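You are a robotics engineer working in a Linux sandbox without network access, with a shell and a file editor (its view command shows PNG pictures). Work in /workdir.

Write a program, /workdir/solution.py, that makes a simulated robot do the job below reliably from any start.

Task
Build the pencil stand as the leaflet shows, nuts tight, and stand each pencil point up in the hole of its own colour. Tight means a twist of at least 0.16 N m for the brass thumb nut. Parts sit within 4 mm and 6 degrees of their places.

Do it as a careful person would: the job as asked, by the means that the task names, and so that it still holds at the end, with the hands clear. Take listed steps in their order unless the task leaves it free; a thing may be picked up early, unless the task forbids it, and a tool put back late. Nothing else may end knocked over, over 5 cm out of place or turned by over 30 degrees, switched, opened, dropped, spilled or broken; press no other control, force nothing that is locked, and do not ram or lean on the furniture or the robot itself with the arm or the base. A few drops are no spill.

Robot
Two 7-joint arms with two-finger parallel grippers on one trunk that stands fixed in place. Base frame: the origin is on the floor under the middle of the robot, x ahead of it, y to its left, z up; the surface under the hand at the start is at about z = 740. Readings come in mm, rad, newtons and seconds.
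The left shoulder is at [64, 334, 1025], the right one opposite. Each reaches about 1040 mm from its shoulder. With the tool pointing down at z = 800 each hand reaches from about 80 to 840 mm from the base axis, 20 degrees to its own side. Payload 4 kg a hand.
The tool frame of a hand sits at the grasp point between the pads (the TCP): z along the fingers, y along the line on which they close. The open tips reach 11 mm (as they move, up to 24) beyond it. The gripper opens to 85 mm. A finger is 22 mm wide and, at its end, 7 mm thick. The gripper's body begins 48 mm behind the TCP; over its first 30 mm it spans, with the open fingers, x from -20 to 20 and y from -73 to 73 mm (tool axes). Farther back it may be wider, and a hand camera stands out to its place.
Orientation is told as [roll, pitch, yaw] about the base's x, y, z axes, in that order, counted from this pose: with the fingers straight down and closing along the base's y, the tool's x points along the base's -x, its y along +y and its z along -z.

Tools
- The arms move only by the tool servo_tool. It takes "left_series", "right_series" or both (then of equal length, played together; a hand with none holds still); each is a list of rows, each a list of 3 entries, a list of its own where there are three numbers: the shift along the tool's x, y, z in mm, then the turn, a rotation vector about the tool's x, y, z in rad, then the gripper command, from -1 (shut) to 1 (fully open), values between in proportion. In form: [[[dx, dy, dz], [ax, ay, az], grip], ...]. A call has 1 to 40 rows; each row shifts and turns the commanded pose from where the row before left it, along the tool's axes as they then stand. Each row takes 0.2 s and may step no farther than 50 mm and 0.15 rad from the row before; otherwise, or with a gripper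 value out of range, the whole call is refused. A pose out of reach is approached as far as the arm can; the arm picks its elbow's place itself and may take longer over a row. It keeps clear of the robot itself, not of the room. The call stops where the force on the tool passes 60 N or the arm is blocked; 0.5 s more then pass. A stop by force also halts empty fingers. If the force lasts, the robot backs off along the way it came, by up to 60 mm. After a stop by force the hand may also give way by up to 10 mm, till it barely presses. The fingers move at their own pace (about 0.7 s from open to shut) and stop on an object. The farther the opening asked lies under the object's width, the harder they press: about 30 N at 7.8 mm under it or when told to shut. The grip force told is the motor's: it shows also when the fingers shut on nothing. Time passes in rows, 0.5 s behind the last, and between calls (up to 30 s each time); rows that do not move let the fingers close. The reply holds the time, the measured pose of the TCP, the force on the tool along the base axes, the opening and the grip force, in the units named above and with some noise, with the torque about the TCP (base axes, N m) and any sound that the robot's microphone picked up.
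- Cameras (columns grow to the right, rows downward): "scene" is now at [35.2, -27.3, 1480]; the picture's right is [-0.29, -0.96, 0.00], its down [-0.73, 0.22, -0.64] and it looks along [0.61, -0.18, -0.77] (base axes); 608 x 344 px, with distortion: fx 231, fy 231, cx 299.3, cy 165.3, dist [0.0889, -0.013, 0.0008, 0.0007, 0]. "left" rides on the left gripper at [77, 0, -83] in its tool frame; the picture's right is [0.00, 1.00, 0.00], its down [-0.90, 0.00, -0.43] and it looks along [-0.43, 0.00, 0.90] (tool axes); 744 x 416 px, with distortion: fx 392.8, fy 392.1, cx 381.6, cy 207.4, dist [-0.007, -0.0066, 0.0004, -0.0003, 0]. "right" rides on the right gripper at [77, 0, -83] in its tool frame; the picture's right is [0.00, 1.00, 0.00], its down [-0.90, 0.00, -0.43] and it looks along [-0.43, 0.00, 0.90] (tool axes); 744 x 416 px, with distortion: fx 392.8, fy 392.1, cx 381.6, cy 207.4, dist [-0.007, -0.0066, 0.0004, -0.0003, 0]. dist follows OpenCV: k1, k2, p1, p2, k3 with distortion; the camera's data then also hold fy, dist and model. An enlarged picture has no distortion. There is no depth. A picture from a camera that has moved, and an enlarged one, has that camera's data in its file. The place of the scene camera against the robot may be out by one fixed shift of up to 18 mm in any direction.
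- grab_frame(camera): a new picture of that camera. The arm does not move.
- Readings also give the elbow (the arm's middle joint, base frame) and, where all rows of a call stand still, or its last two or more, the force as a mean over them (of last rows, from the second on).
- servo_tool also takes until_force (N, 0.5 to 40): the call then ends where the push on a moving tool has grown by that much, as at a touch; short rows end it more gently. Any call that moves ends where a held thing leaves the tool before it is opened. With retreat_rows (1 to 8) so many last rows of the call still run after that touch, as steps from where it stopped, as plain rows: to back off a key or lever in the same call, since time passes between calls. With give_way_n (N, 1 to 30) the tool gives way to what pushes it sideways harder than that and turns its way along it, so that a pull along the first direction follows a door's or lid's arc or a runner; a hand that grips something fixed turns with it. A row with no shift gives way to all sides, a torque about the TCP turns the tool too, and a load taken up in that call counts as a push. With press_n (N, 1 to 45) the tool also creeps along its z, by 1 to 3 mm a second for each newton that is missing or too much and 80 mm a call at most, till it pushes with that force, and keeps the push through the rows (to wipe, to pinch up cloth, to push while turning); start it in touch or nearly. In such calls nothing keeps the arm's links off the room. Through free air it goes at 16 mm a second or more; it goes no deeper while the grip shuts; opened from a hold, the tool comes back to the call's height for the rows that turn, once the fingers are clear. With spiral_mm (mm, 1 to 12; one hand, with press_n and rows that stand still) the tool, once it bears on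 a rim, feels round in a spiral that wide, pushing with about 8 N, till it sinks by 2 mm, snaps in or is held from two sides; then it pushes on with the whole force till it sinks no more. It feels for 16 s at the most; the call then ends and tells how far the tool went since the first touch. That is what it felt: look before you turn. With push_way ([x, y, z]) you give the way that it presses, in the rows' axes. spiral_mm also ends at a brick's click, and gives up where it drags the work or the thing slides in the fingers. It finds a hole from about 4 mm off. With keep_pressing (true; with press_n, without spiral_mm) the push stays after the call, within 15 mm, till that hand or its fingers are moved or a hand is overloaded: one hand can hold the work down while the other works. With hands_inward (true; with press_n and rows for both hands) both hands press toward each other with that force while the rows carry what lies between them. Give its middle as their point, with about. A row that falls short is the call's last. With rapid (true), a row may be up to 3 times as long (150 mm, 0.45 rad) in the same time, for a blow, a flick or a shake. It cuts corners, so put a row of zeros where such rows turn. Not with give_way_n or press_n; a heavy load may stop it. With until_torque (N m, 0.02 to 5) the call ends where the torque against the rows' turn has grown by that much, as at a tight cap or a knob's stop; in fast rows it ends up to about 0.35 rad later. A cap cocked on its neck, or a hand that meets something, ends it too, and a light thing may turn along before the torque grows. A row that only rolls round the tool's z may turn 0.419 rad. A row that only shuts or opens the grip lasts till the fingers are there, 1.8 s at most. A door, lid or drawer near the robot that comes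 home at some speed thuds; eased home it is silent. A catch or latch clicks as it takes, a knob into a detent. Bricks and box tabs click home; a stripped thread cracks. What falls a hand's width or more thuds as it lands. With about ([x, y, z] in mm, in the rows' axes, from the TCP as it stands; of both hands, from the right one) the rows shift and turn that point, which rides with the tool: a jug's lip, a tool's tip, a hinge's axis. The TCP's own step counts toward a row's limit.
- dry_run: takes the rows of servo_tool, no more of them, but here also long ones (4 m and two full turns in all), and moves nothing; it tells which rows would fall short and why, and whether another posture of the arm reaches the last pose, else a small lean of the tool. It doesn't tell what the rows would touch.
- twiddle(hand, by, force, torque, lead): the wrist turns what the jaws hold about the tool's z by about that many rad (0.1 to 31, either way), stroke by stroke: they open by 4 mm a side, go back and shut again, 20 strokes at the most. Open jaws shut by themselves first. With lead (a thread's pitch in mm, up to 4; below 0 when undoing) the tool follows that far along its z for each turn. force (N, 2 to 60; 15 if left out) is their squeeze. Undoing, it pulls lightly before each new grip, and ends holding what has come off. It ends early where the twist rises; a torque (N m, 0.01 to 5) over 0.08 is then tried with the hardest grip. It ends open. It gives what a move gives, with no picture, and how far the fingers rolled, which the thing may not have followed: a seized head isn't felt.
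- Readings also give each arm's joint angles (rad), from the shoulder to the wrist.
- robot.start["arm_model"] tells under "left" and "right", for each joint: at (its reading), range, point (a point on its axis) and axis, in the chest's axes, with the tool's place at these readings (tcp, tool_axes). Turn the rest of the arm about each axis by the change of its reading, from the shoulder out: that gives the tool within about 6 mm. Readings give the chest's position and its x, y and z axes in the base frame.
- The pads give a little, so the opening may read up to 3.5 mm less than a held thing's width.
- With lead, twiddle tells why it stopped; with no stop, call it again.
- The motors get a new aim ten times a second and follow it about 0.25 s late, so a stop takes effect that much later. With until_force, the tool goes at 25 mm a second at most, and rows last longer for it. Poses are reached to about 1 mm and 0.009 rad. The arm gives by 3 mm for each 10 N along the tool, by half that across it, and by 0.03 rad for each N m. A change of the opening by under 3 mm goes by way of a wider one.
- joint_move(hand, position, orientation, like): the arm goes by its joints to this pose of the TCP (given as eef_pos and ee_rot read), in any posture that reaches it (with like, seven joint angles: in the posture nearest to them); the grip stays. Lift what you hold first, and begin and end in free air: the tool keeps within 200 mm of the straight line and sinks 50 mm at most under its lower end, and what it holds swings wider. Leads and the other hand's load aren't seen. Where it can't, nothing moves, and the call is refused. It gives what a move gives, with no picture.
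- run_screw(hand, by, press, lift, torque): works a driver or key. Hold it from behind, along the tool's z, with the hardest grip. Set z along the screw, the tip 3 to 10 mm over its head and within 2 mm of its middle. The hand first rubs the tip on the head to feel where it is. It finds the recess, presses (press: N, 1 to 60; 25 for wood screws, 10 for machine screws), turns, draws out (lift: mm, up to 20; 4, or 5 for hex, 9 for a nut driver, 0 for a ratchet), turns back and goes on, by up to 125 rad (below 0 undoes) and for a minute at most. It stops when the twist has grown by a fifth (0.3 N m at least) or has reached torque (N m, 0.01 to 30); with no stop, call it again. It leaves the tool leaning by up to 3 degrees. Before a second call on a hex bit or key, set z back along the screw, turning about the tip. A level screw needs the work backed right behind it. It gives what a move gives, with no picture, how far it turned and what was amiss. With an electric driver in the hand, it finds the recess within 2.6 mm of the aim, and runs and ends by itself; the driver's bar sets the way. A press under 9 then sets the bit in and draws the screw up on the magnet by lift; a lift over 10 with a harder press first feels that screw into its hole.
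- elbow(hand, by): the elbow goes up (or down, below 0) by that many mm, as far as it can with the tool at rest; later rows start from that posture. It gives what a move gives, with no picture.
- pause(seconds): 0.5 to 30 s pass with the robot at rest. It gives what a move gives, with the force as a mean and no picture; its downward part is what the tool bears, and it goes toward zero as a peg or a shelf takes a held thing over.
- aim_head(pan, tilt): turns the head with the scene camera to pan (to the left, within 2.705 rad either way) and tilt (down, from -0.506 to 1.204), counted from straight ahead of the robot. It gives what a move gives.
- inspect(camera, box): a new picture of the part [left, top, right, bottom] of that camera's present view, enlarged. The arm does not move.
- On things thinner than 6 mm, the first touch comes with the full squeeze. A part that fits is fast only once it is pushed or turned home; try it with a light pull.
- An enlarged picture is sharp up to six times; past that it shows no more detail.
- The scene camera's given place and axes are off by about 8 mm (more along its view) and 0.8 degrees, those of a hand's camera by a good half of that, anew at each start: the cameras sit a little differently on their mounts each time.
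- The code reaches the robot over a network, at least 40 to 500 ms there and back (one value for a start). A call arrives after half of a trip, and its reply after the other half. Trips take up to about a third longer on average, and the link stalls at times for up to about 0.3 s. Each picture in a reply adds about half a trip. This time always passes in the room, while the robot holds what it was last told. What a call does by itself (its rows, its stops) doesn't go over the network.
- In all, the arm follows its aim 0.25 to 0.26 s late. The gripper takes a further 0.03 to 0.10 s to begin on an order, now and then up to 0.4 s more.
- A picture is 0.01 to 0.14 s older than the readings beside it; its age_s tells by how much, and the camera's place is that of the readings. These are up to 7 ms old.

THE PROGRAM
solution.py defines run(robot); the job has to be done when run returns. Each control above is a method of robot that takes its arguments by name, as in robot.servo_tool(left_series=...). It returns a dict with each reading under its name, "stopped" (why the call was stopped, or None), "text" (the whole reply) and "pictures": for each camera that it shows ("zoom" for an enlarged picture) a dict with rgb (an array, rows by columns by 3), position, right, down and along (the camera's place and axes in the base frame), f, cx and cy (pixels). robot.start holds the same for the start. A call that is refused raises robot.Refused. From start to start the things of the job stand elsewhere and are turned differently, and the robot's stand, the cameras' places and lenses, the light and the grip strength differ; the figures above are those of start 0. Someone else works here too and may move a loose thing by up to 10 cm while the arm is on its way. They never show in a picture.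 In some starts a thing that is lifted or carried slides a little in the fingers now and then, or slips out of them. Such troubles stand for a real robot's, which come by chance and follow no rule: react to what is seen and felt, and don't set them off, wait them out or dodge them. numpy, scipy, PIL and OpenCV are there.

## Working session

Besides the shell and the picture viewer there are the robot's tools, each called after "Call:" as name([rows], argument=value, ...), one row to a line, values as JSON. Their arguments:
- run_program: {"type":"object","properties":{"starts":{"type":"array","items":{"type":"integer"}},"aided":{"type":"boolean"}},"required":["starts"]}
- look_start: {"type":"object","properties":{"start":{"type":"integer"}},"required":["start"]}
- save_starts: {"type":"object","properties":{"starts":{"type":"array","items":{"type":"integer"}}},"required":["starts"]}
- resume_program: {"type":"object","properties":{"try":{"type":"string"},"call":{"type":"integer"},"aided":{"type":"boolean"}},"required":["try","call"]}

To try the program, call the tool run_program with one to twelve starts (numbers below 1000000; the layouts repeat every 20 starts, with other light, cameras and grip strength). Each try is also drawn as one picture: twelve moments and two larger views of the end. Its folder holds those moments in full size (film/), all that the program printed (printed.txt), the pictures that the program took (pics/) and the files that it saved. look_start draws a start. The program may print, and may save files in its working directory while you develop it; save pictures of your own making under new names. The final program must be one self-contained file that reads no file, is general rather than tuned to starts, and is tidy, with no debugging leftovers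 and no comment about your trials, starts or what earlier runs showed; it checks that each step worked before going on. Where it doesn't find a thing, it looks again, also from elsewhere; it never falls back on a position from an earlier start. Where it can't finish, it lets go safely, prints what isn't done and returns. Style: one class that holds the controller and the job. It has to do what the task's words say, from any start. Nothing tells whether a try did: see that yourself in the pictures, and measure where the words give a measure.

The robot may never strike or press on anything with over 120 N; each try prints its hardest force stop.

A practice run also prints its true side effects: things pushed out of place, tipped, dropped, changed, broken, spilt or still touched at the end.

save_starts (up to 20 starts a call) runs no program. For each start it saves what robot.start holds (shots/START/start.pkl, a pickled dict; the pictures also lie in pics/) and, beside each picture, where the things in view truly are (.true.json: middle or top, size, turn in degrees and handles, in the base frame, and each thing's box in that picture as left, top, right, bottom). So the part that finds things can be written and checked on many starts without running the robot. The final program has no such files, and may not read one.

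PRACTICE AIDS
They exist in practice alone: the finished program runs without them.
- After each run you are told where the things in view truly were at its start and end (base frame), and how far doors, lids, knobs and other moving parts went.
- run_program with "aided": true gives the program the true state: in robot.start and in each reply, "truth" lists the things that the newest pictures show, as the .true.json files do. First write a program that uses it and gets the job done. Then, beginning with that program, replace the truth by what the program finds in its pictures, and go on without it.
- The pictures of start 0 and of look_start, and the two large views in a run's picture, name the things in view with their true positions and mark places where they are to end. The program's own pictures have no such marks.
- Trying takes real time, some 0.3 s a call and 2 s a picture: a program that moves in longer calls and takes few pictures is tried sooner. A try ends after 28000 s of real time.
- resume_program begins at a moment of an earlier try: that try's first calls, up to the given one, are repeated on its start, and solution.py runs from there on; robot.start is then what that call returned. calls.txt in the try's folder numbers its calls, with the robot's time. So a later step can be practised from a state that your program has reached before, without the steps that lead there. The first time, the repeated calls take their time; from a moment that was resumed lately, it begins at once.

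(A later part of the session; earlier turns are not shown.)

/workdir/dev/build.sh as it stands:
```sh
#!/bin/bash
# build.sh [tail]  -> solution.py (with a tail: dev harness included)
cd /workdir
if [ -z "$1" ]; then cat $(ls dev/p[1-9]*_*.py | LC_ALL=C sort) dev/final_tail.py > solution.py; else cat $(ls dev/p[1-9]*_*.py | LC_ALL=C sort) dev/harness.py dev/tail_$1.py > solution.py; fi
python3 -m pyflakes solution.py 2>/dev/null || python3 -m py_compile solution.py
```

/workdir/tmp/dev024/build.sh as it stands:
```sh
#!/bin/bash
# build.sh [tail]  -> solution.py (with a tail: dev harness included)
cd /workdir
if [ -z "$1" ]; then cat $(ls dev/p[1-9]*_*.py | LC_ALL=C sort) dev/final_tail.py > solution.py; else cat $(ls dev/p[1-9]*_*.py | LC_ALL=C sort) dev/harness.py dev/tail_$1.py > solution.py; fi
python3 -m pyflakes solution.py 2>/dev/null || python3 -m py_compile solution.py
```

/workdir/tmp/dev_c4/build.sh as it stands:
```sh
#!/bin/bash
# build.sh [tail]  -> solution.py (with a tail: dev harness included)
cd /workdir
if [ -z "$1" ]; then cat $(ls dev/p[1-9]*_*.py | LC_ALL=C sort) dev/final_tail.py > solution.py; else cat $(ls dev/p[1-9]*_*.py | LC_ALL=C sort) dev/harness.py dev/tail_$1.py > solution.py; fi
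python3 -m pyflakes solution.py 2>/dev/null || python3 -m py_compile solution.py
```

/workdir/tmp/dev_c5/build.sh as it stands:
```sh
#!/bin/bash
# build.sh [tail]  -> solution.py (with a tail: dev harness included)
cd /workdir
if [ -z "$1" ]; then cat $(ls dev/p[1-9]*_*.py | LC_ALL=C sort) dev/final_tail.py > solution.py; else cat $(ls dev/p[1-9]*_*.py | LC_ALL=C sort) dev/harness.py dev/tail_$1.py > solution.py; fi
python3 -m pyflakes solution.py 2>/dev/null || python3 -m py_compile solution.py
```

```bash
cd /workdir; cat dev/p6_parts.py
```

```text
    # Handling parts

    def placing(self, held, goals, points, margin=0.0):
        """The easiest free pose of the right hand that sets what it holds on one of the goals."""
        shoulder, gap = self.shoulder["right"], WIDTH[held.kind] + 8
        options = [(strain(shoulder, p, R) + goal.cost, p, R, goal) for goal in goals for p, R in poses_for(held, goal)
                   if R[2, 2] < -0.4 and (goal.drop == 0 or held.kind != "nut" or R[2, 2] < -0.999)]
        for _, p, R, goal in sorted(options, key=itemgetter(0)):
            if (all(self.reaches("right", q, R, 5 + margin) for q in (p, p + (goal.drop + 15) * UP))
                    and lowest(p, R, gap) > TABLE - 2 + margin and clearance(points, p, R, gap) > margin / 2 - 1):
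                return p, R, goal
        return None

    def gripping(self, part, goals):
        """The easiest grip on the part that also lets the hand set it on one of the goals."""
        shoulder, things = self.shoulder["right"], self.obstacles(but=part)
        options = sorted(((cost + strain(shoulder, p, R) / 2, p, R, top) for cost, p, R, top in grips_on(part)
                          if lowest(p, R, WIDTH[part.kind]) > self.floor() + 0.5 and self.reaches("right", p, R, 7)),
                         key=itemgetter(0))
        hopeless = set()
        for spare, room in ((12, 6), (7, 1.5)):
            gap = WIDTH[part.kind] + spare
            for _, p, R, top in options:
                held = in_tool(top, p, R)
                key = tuple(np.round(np.r_[held.at, 50 * held.axis, 50 * getattr(held, "red", UP)]))
                if key in hopeless or clearance(self.ground(), p, R, gap) < 1.2 or any(
                        clearance(things, p - back * R[:, 2], R, gap) < room for back in (0, 15, 35)):
                    continue
                if self.placing(held, goals, things, 3):
                    return p, R, gap, top
                hopeless.add(key)
        return None

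    def rests_for(self, part):
        """Ways to set the part down in a free place: upright; lying, ready to be stood up; upside down."""
        things = self.obstacles(but=part)
        points = np.vstack([things, self.ground(), self.not_bare])
        grid = floor_plan(np.array([490, -240, TABLE]), (140, 320), 20.0).reshape(-1, 3)
        free = cKDTree(points[:, :2]).query(grid[:, :2])[0] - (75 if part.kind == "pencil" else RADIUS[part.kind])
        far = np.linalg.norm((grid - self.shoulder["right"])[:, :2], axis=1)
        cost = 8 * np.maximum(70 - free, 0) + np.abs(far - 520) + 0.2 * np.linalg.norm(grid - part.at, axis=1)
        spot = grid[cost.argmin()]
        if part.kind == "ring":
            return [[part_at("ring", spot + 4 * UP, red=level(rad(a)), drop=0, cost=0) for a in range(0, 360, 30)]]
        if part.kind == "pencil":
            return [[part_at("pencil", spot + (10 + 88 * rise) * UP, level(rad(a)) + rise * UP, drop=0, cost=100 * rise)
                     for a in range(0, 360, 30) for rise in (0, 0.55)]]

        def handy(spot, heading):
            poses = [(spot + 12 * UP - 25 * R[:, 2], R) for R in (tool_axes(heading, rad(55)), tool_axes(heading, rad(-35)))]
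            return all(self.reaches("right", p, R, 15) and clearance(things, p, R, WIDTH[part.kind] + 12) > 8 for p, R in poses)

        options = ((spot, [a for a in np.radians(range(0, 360, 20)) if handy(spot, a)]) for spot in grid[cost.argsort()[:60]])
        spot, headings = next(filter(itemgetter(1), options), (spot, np.radians(range(0, 360, 45))))
        return [[standing_on(part.kind, spot, drop=0, cost=0)],
                [part_at(part.kind, spot + (RADIUS[part.kind] + 1) * UP, -level(a), drop=0, cost=0) for a in headings],
                [part_at(part.kind, spot + LENGTH[part.kind] / 2 * UP, -UP, drop=0, cost=50)]]

    def pick(self, part, p, R, gap, top):
        """Takes the part with the right hand and lifts it."""
        self.gap["right"] = gap
        self.travel(right=(p - 35 * R[:, 2], R))
        view = self.look("right", part.at, math.hypot(RADIUS[part.kind], LENGTH[part.kind] / 2) + 10)
        view = keyed(view, part.colour) if part.kind == "pencil" else view
        seen, share = fit_part([view], top, (2, 2, 0.01), 1e-4, (2, 1, 0.6))
        log("SEEN", seen, share, seen.at - part.at, *([colour_gap(lacquer_of([view], seen), part.lacquer, 0.15), fit_ends([view], altered(seen, lacquer=lacquer_of([view], seen)), 20)] if part.kind == "pencil" else []))
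        if part.kind == "pencil":
            seen.at -= part.axis * ((seen.at - part.at) @ part.axis)
        if share < 0.25 or norm(seen.at - part.at) > 3:
            if norm(part.at - self.doubted) > 2:
                self.doubted = part.at
                raise RuntimeError(f"the {part.kind} has moved")
            seen = top
        p = p + (seen.at - part.at) / 2
        self.settle("right", p - 25 * R[:, 2], R)
        if self.feel("right", p - self.aim["right"][0], 6) and norm(p - self.pose("right")[0]) > (4.8 if part.kind == "pencil" else 2.5):
            q, R = self.pose("right")
            self.felt = np.vstack([self.felt] + [q + R @ [x, side * (gap / 2 + 4), fingertip(gap)] for x in (-6, 6) for side in (-1, 1)])
            self.withdraw("right", gap)
            raise RuntimeError(f"a finger touched something beside the {part.kind}")
        if not -4 < self.grip("right", 0) - WIDTH[part.kind] < 2:
            self.withdraw("right", gap)
            raise RuntimeError(f"the fingers did not close on the {part.kind}")
        held = in_tool(altered(seen, at=(seen.at + part.at) / 2), *self.pose("right"))
        held.at[1] = math.copysign(44, held.at[1]) if part.kind == "ring" else 0
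        self.held["right"] = held
        self.forget(part)
        hooked = [end_of(stud, 1)[2] for stud in self.built if stud.kind == "stud" and distance_to(part, surface(stud)).min() < 12]
        self.shift("right", (max([underside(part) + 17] + hooked) + 8 - underside(part)) * UP, 15.0 if hooked else 25.0)
        log("HELD", held)

    def set_down(self, goals):
        way = self.placing(self.held["right"], goals, self.obstacles())
        if not way:
            self.felt = np.vstack([self.felt, surface(goals[0])])
            raise RuntimeError(f"the {goals[0].kind} cannot be set down there in this grip")
        p, R, goal = way
        self.travel(right=(p + 40 * UP, R))
        if self.feel("right", -52 * UP, 3, 3.0) and self.load("right").at[2] > goal.at[2] + 11:
            self.felt = np.vstack([self.felt, surface(goal)])
            self.shift("right", 30 * UP)
            raise RuntimeError(f"something lies where the {goal.kind} was to be set down")
        self.loose.append(goal)
        self.withdraw("right", WIDTH[goal.kind] + 8)
        return goal

    def shoving(self, part):
        """A stroke of the shut fingers that pushes the part toward free room: their pose, and the shift that they make."""
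        points = np.vstack([self.obstacles(but=part), self.ground()])
        walls, own, shoulder = points[points[:, 2] > underside(part) + 3], surface(part), self.shoulder["right"]
        rolls = part.kind != "nut" and abs(part.axis[2]) < 0.5
        options = []
        for angle, length in product(np.radians(range(0, 360, 20)), (60, 120)):
            way = level(bearing(part.axis) + angle)
            free = [distance_to(altered(part, at=part.at + s * way), walls).min() for s in range(0, length + 1, 20)]
            if min(free) < min(free[0], 2) - 2:
                continue
            cost = 60 * rolls * abs(math.sin(angle)) - 6 * min(free[-1], 45) + 0.3 * length
            cost += 0.5 * norm(part.at + length * way - [520, -200, TABLE])
            touch = end_of(part, -np.sign(way @ part.axis) * (abs(way @ part.axis) > 0.7))
            for heading, lean, height, aside in product(range(0, 360, 45), (0, -20, 20, -40, 40), (3, 11, 19), (0, -7, 7)):
                R = tool_axes(bearing(way) + rad(heading), rad(lean))
                p = touch + aside * np.cross(UP, way) - fingertip(0) * R[:, 2]
                p[2] += underside(part) + height - lowest(p, R, 0)
                if underside(part) + height < own[:, 2].max() - 4 and self.reaches("right", p, R, 7):
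                    options.append((cost + height + heading % 90 + 3 * abs(aside) + strain(shoulder, p, R), p, R, way, length))
        for _, p, R, way, length in sorted(options, key=itemgetter(0)):
            p = p - way * next(s for s in range(0, 400, 3) if all(clearance(own, p - s * way + z * UP, R, 0) > 4 for z in (0, 20)))
            stops = [p + 40 * UP, p + 20 * UP, p + length * way + 40 * UP] + [p + s * way for s in range(0, length + 1, 20)]
            if norm(p - part.at) < 110 and all(clearance(points, q, R, 0) > 2 and self.reaches("right", q, R, 0) for q in stops):
                return p, R, length * way
        raise RuntimeError(f"the {part.kind} cannot be gripped or pushed where it is")

    def shove(self, part):
        p, R, stroke = self.shoving(part)
        way, self.gap["right"] = unit(stroke), 0.0
        self.travel(right=(p + 40 * UP, R))
        self.settle("right", p + 30 * UP, R)
        if not self.feel("right", -30 * UP, 5):
            self.feel("right", stroke, 6, 3.0)
            part.at = part.at + max((self.pose("right")[0] - p) @ way - 6, 0) * way
        self.move("right", (self.aim["right"][0] - 5 * way, R), (self.aim["right"][0] - 6 * way + 40 * UP, R), stride=15.0)

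    def set_aside(self, part, make_room=True):
        """Sets the part down in a free place and returns it there. If it is hemmed in, makes room for the fingers."""
        for rests in self.rests_for(part):
            grip = self.gripping(part, rests)
            if grip:
                self.pick(part, *grip)
                return self.set_down(rests)
        neighbours = [other for other in self.loose if other is not part and distance_to(other, part.at) < 100]
        if make_room and neighbours:
            neighbour = min(neighbours, key=lambda other: distance_to(other, part.at + 50 * UP))
            self.examine(neighbour)
            self.set_aside(neighbour, make_room=False)
        else:
            self.shove(part)
        return part

    def clear_base(self):
        """Sets aside the loose parts that lean over the base."""
        def in_the_way(part):
            points = surface(part) - self.base[:3]
            return np.any((np.hypot(*points.T[:2]) < RADIUS["base"] - 3) & (points[:, 2] > 0))

        for _ in range(5):
            part = next(filter(in_the_way, self.loose), None)
            if part is None:
                return
            self.examine(part)
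            self.set_aside(part)
            self.find_stand()

    def fetch(self, kind, goals):
        """Gets a part of this kind into the right hand, in a grip that suits one of the goals."""
        parts = [part for part in self.loose if part.kind == kind]
        if not parts:
            raise RuntimeError(f"no {kind} is to be seen")
        part = min(parts, key=lambda part: norm(part.at - self.base[:3]))
        for _ in range(6):
            self.examine(part)
            grip = (kind != "cup" or part.axis[2] > 0.99) and self.gripping(part, goals)
            if grip:
                return self.pick(part, *grip)
            part = self.set_aside(part)
        raise RuntimeError(f"the {kind} cannot be brought upright")

    def seats(self, kind, k):
        """Where the k-th part of this kind belongs, and through what drop it gets there."""
        centre, foot = self.base[:3], studs_of(self.base)[k % 3]
        if kind == "ring":
            near = unit(self.shoulder["right"] - centre)
            reds = [level(self.base[3] + rad(a)) for a in (0, 120, 240)]
            return [part_at(kind, centre + 54 * UP, red=red, drop=16, cost=-30 * red @ near) for red in reds]
        at, drop = {"spacer": (foot, 66), "nut": (foot + 58 * UP, 8), "cup": (centre, 58)}[kind]
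        return [standing_on(kind, at, drop=drop, cost=0)]

    def seating(self, kind, k):
        """The pose of the right hand that seats its load; with a nut it is rolled back, ready to turn."""
        held = self.held["right"]
        way = self.placing(held, self.seats(kind, k), self.obstacles())
        if not way:
            raise RuntimeError(f"the {kind} cannot be seated in this grip")
        p, R, goal = way
        if kind == "nut":
            R = R @ turn([0, 0, -1.2 - roll_of(self.shoulder["right"], p, R)])
        return goal.at - R @ held.at, R, goal

    def hover(self, kind, k, nudge=(0, 0)):
        """Brings the load just over its seat, checking from there where the stand is; returns the seat."""
        for _ in range(3):
            p, R, goal = self.seating(kind, k)
            self.travel(right=(p + (goal.drop + 12) * UP, R))
            if kind == "ring" or self.check_stand():
                p, R, goal = self.seating(kind, k)
                self.settle("right", p + np.r_[nudge, goal.drop + 4.5], R, end_of(self.held["right"], -1))
                log("ABOVE", self.load("right").at - goal.at)
                return goal
        raise RuntimeError("the stand does not show clearly")

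    def insert(self, kind, k):
        """Lowers the load onto its seat, feeling round for the way wherever it catches, and lets go."""
        goal = self.hover(kind, k)

        def left():
            return self.load("right").at[2] - goal.at[2]

        for width in (0, 2, 2, 4, 2, 4):
            if width:
                down = self.aim["right"][1].T @ -UP
                self.play({"right": [self.aim["right"]]}, press_n=8, spiral_mm=width, push_way=down.round(4).tolist())
            touched = self.feel("right", -(left() + 8) * UP, 6, 2.0)
            log("TOUCH", self.load("right").at - goal.at)
            if not touched or left() < -3.5:
                break
            if left() < (10 if kind != "ring" else 5.2 if width else 3):
                self.built.append(goal)
                return self.withdraw("right", WIDTH[kind] + 8)
        self.shift("right", (goal.drop + 12 - left()) * UP)
        raise RuntimeError(f"the {kind} did not go home")

    def start_thread(self, k):
        """Turns the nut onto the tip of its stud until it holds against a light pull; returns its seat."""
        for nudge in ((0, 0), (0, 0), (1.5, 0), (-1.5, 0), (0, 1.5), (0, -1.5), (0, 0), (-1.2, 1.2), (1.2, -1.2)):
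            goal = self.hover("nut", k, nudge)
            self.feel("right", -11 * UP, 4, 1.5)
            log("TOUCH", self.load("right").at - goal.at)
            if self.load("right").at[2] < goal.at[2] + 3:
                self.shift("right", 20 * UP)
                raise RuntimeError("the nut's collar did not meet the stud")
            p, R = self.aim["right"]
            self.play({"right": [(p, R @ turn([0, 0, 0.4 * n])) for n in range(7)]}, press_n=5)
            log("ROLLED", self.load("right").at - goal.at)
            if all(self.feel("right", 4 * UP, 3, 0.8) for _ in range(2)):
                return goal
            self.move("right", (self.aim["right"][0], R), (p + 12 * UP, R))
        raise RuntimeError("the nut did not take its thread")

    def tighten(self, goal):
        """Runs the started nut down its stud until the twist is reached."""
        nut, rolled = self.held["right"], 0.0
        self.held["right"], self.gap["right"] = None, WIDTH["nut"] + 11
        for _ in range(5):
            self.now = self.robot.twiddle(hand="right", by=31, force=15, torque=NUT_TORQUE, lead=NUT_PITCH)
            self.aim["right"] = self.pose("right")
            rolled += self.now["fingers rolled"]
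            high = carried(nut, *self.pose("right")).at[2] - goal.at[2] - max(5.5 - NUT_PITCH * rolled / (2 * math.pi), 0.5)
            log("TWIDDLE", rolled, high)
            if "torque asked for" in (self.now["stopped"] or "") and rolled > 25:
                self.built.append(goal)
                return self.shift("right", 30 * UP, 15)
            if abs(high) > 1.5 or self.now["stopped"]:
                self.grip("right", self.gap["right"])
                self.feel("right", -high * UP, 5, 2.0)
        self.shift("right", 30 * UP, 15)
        raise RuntimeError("the nut did not get tight")

    def fit(self, kind, k):
        """Fetches the k-th part of this kind and fits it to the stand."""
        if not self.count("ring"):
            self.clear_base()
        self.fetch(kind, self.seats(kind, k))
        if kind == "nut":
            self.tighten(self.start_thread(k))
        else:
            self.insert(kind, k)
        self.check_stand()
```

```bash
cd /workdir; cat dev/p7_pencils.py dev/p8_top.py dev/final_tail.py dev/harness.py dev/tail_full.py
```

```text
    # Handling pencils. The right hand picks one up, the left turns it upright, and the right takes it by its point.

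    def survey_tray(self, colours, swerve):
        """Finds the tray, and lists the pencils of these colours that lie in it."""
        centre = self.tray.mean(0) if len(self.tray) else self.base[:3] - [0, 300, 10]
        self.tray = find_flat(self.scan(centre, 460, swerve), "tray", TABLE + 16, centre, 330)
        if len(self.tray):
            centre = self.tray.mean(0)
            found = find_pencils(self.scan(centre, 340, swerve), centre, np.ptp(self.tray, axis=0)[:2] / 2 + 40)
            self.loose = name_pencils(found, colours, self.loose)
            log("TRAY", centre, np.ptp(self.tray, axis=0), found, self.loose)

    def search_pencil(self, colour, near, swerve):
        """Looks the table over for the pencil of this colour."""
        for centre, views in self.patches(near, swerve):
            found = find_pencils([keyed(view, colour) for view in views], centre, 200)
            found = [p for p in found if all(distance_to(q, p.at) > 4 for q in self.loose + self.built)]
            log("PATCH", centre, found)
            for pencil in name_pencils(found, [colour], []):
                heading = math.degrees(bearing(pencil.axis) - bearing(pencil.at - self.shoulder["right"]))
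                views = self.look_from("right", pencil.at, 105, (heading + 90, 25, 290), (heading - 90, 25, 290))
                pencil = at_rest(fit_pencil([keyed(view, colour) for view in views], pencil, 4, 0.04, 20))
                log("CLOSE", pencil)
                if pencil.score > 0.3:
                    self.loose.append(pencil)
                    return pencil
        raise RuntimeError(f"the {colour} pencil is not to be seen")

    def locate(self, k, anew, near, swerve):
        """The k-th pencil, as listed or looked for anew."""
        colours = list(PAINTS)[k:]
        self.loose = [part for part in self.loose if hasattr(part, "colour")]
        if anew or all(pencil.colour != colours[0] for pencil in self.loose):
            self.park("left")
            self.survey_tray(colours, swerve)
        return next((p for p in self.loose if p.colour == colours[0]), None) or self.search_pencil(colours[0], near, swerve)

    def meeting(self):
        """The place beside the stand where the hands meet, and the axes of the left and the right hand there."""
        place = np.array([min(self.base[0] - 132, 410), self.base[1] - 242, TABLE + 110])
        return place, tool_axes(rad(-75), rad(90)), tool_axes(rad(15))

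    def pencil_grip(self, pencil):
        """A free pose of the right hand, with its opening, that grips the pencil across."""
        shoulder, things, ground = self.shoulder["right"], self.obstacles(but=pencil), self.ground()
        stand = np.vstack([surface(part) for part in self.built])
        options = []
        for along, side, lean in product(range(-70, 71, 10), (-1, 1), (0, -15, 15, -30, 30)):
            x, pinch = side * pencil.axis, pencil.at + along * pencil.axis
            z = turn(x * rad(lean)) @ unit(x * x[2] - UP)
            p, R = pinch - (fingertip(15) - 7) * z, np.c_[x, np.cross(z, x), z]
            if self.reaches("right", p, R, 7) and lowest(p - 4 * z, R, 12) > TABLE - 1.5:
                cramped = clearance(np.vstack([stand, ground[ground[:, 2] > pinch[2] - 3]]), p, R, 15) < 4
                options.append((abs(along - 8) + 3 * abs(lean) + 150 * cramped + strain(shoulder, p, R), p, R))
        for (gap, room), (_, p, R) in product(((14, 0), (12, 0), (11, -2)), sorted(options, key=itemgetter(0))):
            if all(clearance(things, p - back * R[:, 2], R, gap) > room for back in (3, 15, 35)):
                return p, R, gap
        raise RuntimeError(f"the {pencil.colour} pencil cannot be gripped where it is")

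    def hand_over(self, giver, taker, p, back):
        """The taker goes on to p and grips the pencil; the giver lets go and draws back."""
        if self.feel(taker, p - self.aim[taker][0], 4) and norm(p - self.pose(taker)[0]) > 3:
            self.withdraw(taker, 44, 60)
            raise RuntimeError(f"the {taker} hand touched the pencil too soon")
        pencil, kept, self.held[giver] = self.load(giver), self.held[giver], None
        if self.grip(taker, 0) < 3:
            self.held[giver] = kept
            self.withdraw(taker, 44, 60)
            raise RuntimeError(f"the {taker} hand did not get the pencil")
        held = in_tool(pencil, *self.pose(taker))
        log("HANDED", held)
        self.held[taker] = altered(held, at=held.at * [1, 0, 1], axis=unit(held.axis * [1, 0, 1]))
        self.withdraw(giver, 44, back)

    def turn_upright(self):
        """Changes the right hand's grip from across the pencil to along it, with the point inside the hand."""
        (place, upright, R), held = self.meeting(), self.held["right"]
        ahead, self.gap["left"] = upright[:, 2], 44.0
        if self.pose("left")[1][2, 2] < -0.5:
            self.travel(right=(place + 100 * ahead, R))
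            self.swing_to("left", place - 110 * ahead + 250 * UP, upright @ turn([0, -0.2, 0]), [1.1, 0.5, 0, 1.6, 0, -0.8, 0])
            self.travel(left=(place - 110 * ahead, upright))
        axis, taken = R[:, 0] * np.sign(held.axis[0]), -held.at[0] * held.axis[0]
        taken += -46 if taken > -25 else 46
        place = place + max(taken + 20, 0) * UP + 22 * R[:, 0] * (taken * held.axis[0] > 0)
        p, Q = place - (fingertip(8) - 9) * ahead, np.c_[axis, np.cross(ahead, axis), ahead]
        self.travel(right=(place - taken * axis - R @ held.at, R), left=(p - 95 * ahead, Q))
        self.move("left", (p - 30 * ahead, Q))
        self.hand_over("right", "left", p + self.load("right").at + taken * axis - place, 110 - taken)
        self.move("left", (self.aim["left"][0], upright))
        pencil = self.load("left")
        p = pencil.at + 48 * pencil.axis + fingertip(8) * UP
        self.move("right", (p + 50 * UP, R))
        self.hand_over("left", "right", p, 95)

    def gauge(self):
        """Shows the pencil to the left hand's camera, and corrects its place in the right hand, never to shorter."""
        (place, _, R), held = self.meeting(), self.held["right"]
        self.travel(right=(place - 30 * UP - R @ end_of(held, -1), R))
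        seen, share = fit_in_jaws(self.look("left", place + 25 * UP, 80), held, *self.pose("right"))
        log("GAUGE", share, end_of(seen, -1) - end_of(held, -1), end_of(seen, 1) - end_of(held, 1))
        aside, _, longer = end_of(seen, -1) - end_of(held, -1)
        if share > (0.8 if abs(aside) > 2.5 else 0.6):
            self.held["right"] = altered(seen, at=seen.at + min(longer, 0) * seen.axis)

    def threading(self, hole, R, z):
        """The pose that holds the pencil through the hole with its butt at height z, as upright as the reach allows."""
        shoulder, butt = self.shoulder["right"], end_of(self.held["right"], -1)
        for lean in np.radians(np.arange(0, 10, 0.25)):
            tilt = turn(lean * unit(np.cross(hole - shoulder, UP)))
            p = hole + (z - hole[2]) * tilt[:, 2] - tilt @ R @ butt
            if wrist_distance(shoulder, p, tilt @ R) < 725:
                break
        return p, tilt @ R

    def beside_hole(self, k):
        wheel = self.wheel()[1]
        return around(wheel[:3], HOLE_CIRCLE + 4, wheel[3] - (k + 0.4) * math.pi / 6)

    def carry_round(self, k):
        """Carries the pencil round the stand to just above the ring, beside the k-th hole; returns the hand's axes."""
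        wheel, held = self.wheel()[1], self.held["right"]
        hole, (p0, R0) = holes_of(wheel)[k], self.aim["right"]
        first, last = bearing(p0 - wheel[:3]), bearing(hole - wheel[:3])
        outward = bearing(hole - self.shoulder["right"])
        start = wrap(bearing(R0[:, 0]) - outward)
        end = wrap(last + math.pi / 2 - outward, math.pi)
        sweep, way = wrap(last - first), []
        for s in np.linspace(0, 1, 2 + int(abs(sweep) / 0.5)):
            R = tool_axes(outward + start + s * (end - start))
            R = turn(swing(R @ held.axis, UP)) @ R
            way.append(self.threading(around(wheel[:3], 95, first + s * sweep), R, wheel[2] + 17))
        self.move("right", (np.r_[p0[:2], way[0][0][2]], R0), *way, self.threading(self.beside_hole(k), R, wheel[2] + 13))
        return R

    def lower(self, place, R, heights):
        """Takes the pencil's butt down through these heights until it touches; returns its height there, or None."""
        p, Q = self.threading(place, R, heights[0])
        self.settle("right", p, Q, end_of(self.held["right"], -1))
        log("ABOVE", end_of(self.load("right"), -1) - place)
        miss = self.aim["right"][0] - p
        path = [self.threading(place, R, z) for z in heights[1:]]
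        touched = self.play({"right": [(p + miss, Q) for p, Q in path]}, until_force=4)
        log("SUNK", end_of(self.load("right"), -1) - place)
        return end_of(self.load("right"), -1)[2] if touched else None

    def sink(self, k, R):
        """Feels the pencil's length on the ring and lowers it through the k-th hole; tells whether it is in its pocket."""
        place, held = self.beside_hole(k), self.held["right"]
        top, floor, hole = place[2], self.base[2], holes_of(self.wheel()[1])[k]
        reached = self.lower(place, R, np.arange(top + 13, top - 26, -2))
        if reached:
            held.at, reached = held.at + (top - reached) * held.axis, top
            self.shift("right", 6 * UP)
        heights = np.r_[np.arange(top + 4, top - 5, -2), np.linspace(top - 14, floor + 12, 5), np.arange(floor + 4, floor - 22, -2)]
        for nudge in NUDGES:
            if not reached:
                break
            place, start = hole + R @ (self.offset + nudge), min(reached, top) + 6
            reached = self.lower(place, R, np.r_[start, heights[heights < start]])
            if reached and reached < top - 10 < start:
                self.offset = np.clip(self.offset + 0.6 * nudge, -2.5, 2.5)
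            if reached and reached < floor - POCKET_DEPTH / 2 - 1:
                return True
        self.move("right", self.threading(place, R, top + 30), stride=15.0)
        return False

    def stand(self, k, pencil):
        """Stands the pencil in the k-th hole."""
        self.pick(pencil, *self.pencil_grip(pencil), pencil)
        self.turn_upright()
        for _ in range(3):
            self.gauge()
            R = self.carry_round(k)
            if self.check_stand() and self.sink(k, R):
                pocket = np.r_[holes_of(self.wheel()[1])[k][:2], self.base[2] - POCKET_DEPTH]
                self.built.append(standing_on("pencil", pocket, colour=pencil.colour, lacquer=pencil.lacquer))
                self.withdraw("right", 16, 65)
                return
        raise RuntimeError(f"the {pencil.colour} pencil did not go into its pocket")

    # The whole job

    def put_down(self):
        """Sets what the hands hold on the table, and takes the left hand aside."""
        if self.held["left"]:
            self.park("right")
            p, R = self.aim["left"][0], self.meeting()[1] @ turn([0, 0, 0.5])
            self.move("left", (p, R), (p + (TABLE + 15 - lowest(p, R, 44)) * UP, R), stride=25.0)
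            self.withdraw("left", 44)
        self.park("left")
        if self.held["right"] and self.flipped("right"):
            self.park("right")
        if self.held["right"]:
            self.set_down(sum(self.rests_for(self.load("right")), []))

    def attempt(self, kind, k, trial):
        """One try at a step; each but the first begins with empty hands and new pictures."""
        near, swerve = self.pose("right")[0], SWERVES[max(trial - 1, 0) % 3]
        if trial:
            self.put_down()
            self.park("right")
            self.gap["right"] = 85.0
        if kind == "base":
            self.take_stock(self.calibrate())
        elif self.count(kind) > k:
            return
        elif kind == "pencil":
            self.stand(k, self.locate(k, trial > 0, near, swerve))
        else:
            if trial:
                with suppress(RuntimeError):
                    self.find_stand()
                self.park("right")
                self.take_stock(self.overview(swerve))
                log(self.loose)
                self.park("left")
                if all(part.kind != kind for part in self.loose):
                    self.search(kind, near, swerve)
            self.fit(kind, k)

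    def persist(self, kind, k):
        """Takes one step of the leaflet, looking anew after each trouble; tells whether it is done."""
        self.felt, self.ghosts, self.missed = np.zeros((0, 3)), [], []
        for trial in range(8):
            try:
                self.attempt(kind, k, trial)
                return True
            except (RuntimeError, self.robot.Refused) as trouble:
                print(f"Trouble with {name_of(kind, k)}: {trouble}.")
        return False

    def look_over(self):
        """Looks at the stand from two sides, and names any pencil that does not show in its hole."""
        views = self.look_from("right", self.base[:3] + 90 * UP, 110, (65, 35, 340), (-65, 35, 340))
        for pencil in self.built:
            if pencil.kind == "pencil":
                share = max(fit_part([view], pencil, 1, 0.01, (2, 1))[1] for view in views)
                log("LOOK OVER", pencil.colour, share)
                if share < 0.2:
                    print(f"The {pencil.colour} pencil does not show in its hole.")

    def build(self):
        """Works through the leaflet, and ends with both hands empty and aside."""
        undone = list(STEPS)
        while undone and self.persist(*undone[0]):
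            undone.pop(0)
        if undone:
            print("Not done: " + ", ".join(name_of(*step) for step in undone) + ".")
        for _ in range(3):
            try:
                self.put_down()
                self.look_over()
                return self.park("right")
            except (RuntimeError, self.robot.Refused) as trouble:
                print(f"Trouble at the end: {trouble}.")


def run(robot):
    PencilStand(robot).build()

import pickle, time, traceback
LOG = open("log.txt", "w")
def log(*a):
    LOG.write(" ".join(str(np.round(x, 2)) if isinstance(x, (np.ndarray, float)) else show(x) for x in a) + "\n"); LOG.flush()
def show(x):
    if isinstance(x, Item) and hasattr(x, "kind"):
        return "<%s %s %s %s>" % (getattr(x, "colour", "") + x.kind, x.at.round(1), x.axis.round(3), round(getattr(x, "score", 0), 2))
    if isinstance(x, (list, tuple)): return "[" + ", ".join(show(y) for y in x) + "]"
    if isinstance(x, np.ndarray): return str(x.round(2)) if x.size < 7 else "R(z=%s,x=%s)" % (x[:, 2].round(2), x[:, 0].round(2)) if x.shape == (3, 3) else "arr%s" % (x.shape,)
    if isinstance(x, Item): return "view"
    if isinstance(x, float): return "%.2f" % x
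    return str(x)[:300]
np.set_printoptions(suppress=True, linewidth=200)
class Spy:
    def __init__(s, robot): s.robot = robot; s.start = robot.start; s.n = 0; s.Refused = robot.Refused; s.truth = {}
    def __getattr__(s, name):
        def call(**k):
            r = getattr(s.robot, name)(**k); s.n += 1
            hands = [h for h in HANDS if h + "_series" in k or k.get("hand") == h]
            opts = {a: (len(b) if "series" in a else b) for a, b in k.items()}
            std = ("eef_pos", "ee_rot", "contact_force", "torque", "grip_width", "finger_force", "joint angles", "elbow", "chest", "head pan", "joints allow", "mean force")
            extra = {a: b for a, b in r.items() if a not in ("text", "pictures", "truth", "time") and not any(t in a for t in std) and b is not None}
            log("  #%d t=%.1f" % (s.n, r.get("time", 0)), name, opts, *["%s p=%s F=%s T=%s w=%s ff=%s j=%s" % (h, r[h + "_eef_pos"], r[h + "_contact_force"], r[h + "_torque"], r[h + "_grip_width"], r[h + "_finger_force"], np.round(r[h + "_joint angles"], 1).tolist()) for h in hands if h + "_eef_pos" in r], str(extra) if extra else "")
            if name in ("twiddle",) or "spiral_mm" in k: LOG.write("     TEXT " + " | ".join(l for l in r["text"].split("\n") if not l.startswith(("left_", "right_", "chest", "head", "time", "left joints", "right joints")))[:700] + "\n")
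            return r
        return call
def trace(names, funcs=()):
    def wrapm(name, f, skip):
        def g(*a, **k):
            if skip: log(">", name, show(a[skip:]), show(list(k.items())) if k else "")
            try: r = f(*a, **k)
            except RuntimeError as e:
                log("!", name, e); raise
            if r is not None: log("<", name, show(r))
            return r
        return g
    for name in names: setattr(PencilStand, name, wrapm(name, getattr(PencilStand, name), 1))
    for name in funcs: globals()[name] = wrapm(name, globals()[name], 0)
def dump(job, name="state.pkl"):
    pickle.dump({k: v for k, v in vars(job).items() if k not in ("robot",)}, open(name, "wb"))

trace(["examine", "take_stock", "calibrate", "fit", "pick", "gripping", "set_down", "insert", "start_thread", "set_aside", "find_stand", "swing_to", "tighten", "pencil_grip", "hand_over", "turn_upright", "carry_round", "sink", "stand", "locate", "search", "attempt", "put_down", "gauge", "shoving", "shove"], ["find_parts"])
_persist = PencilStand.persist
def persist(self, kind, k):
    r = _persist(self, kind, k)
    dump(self, "state_%d.pkl" % self.robot.n)
    if (kind, k) == ("base", 0): log(self.loose)
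    return r
PencilStand.persist = persist
def run(robot):
    job = PencilStand(Spy(robot))
    try:
        job.build()
    except Exception:
        print(traceback.format_exc()); log(traceback.format_exc())
    dump(job); print(len(job.built), job.now["time"], job.robot.n)
```

```bash
cd /workdir; dev/build.sh full; cp -r dev tmp/dev027
```

```text
(no output)
```

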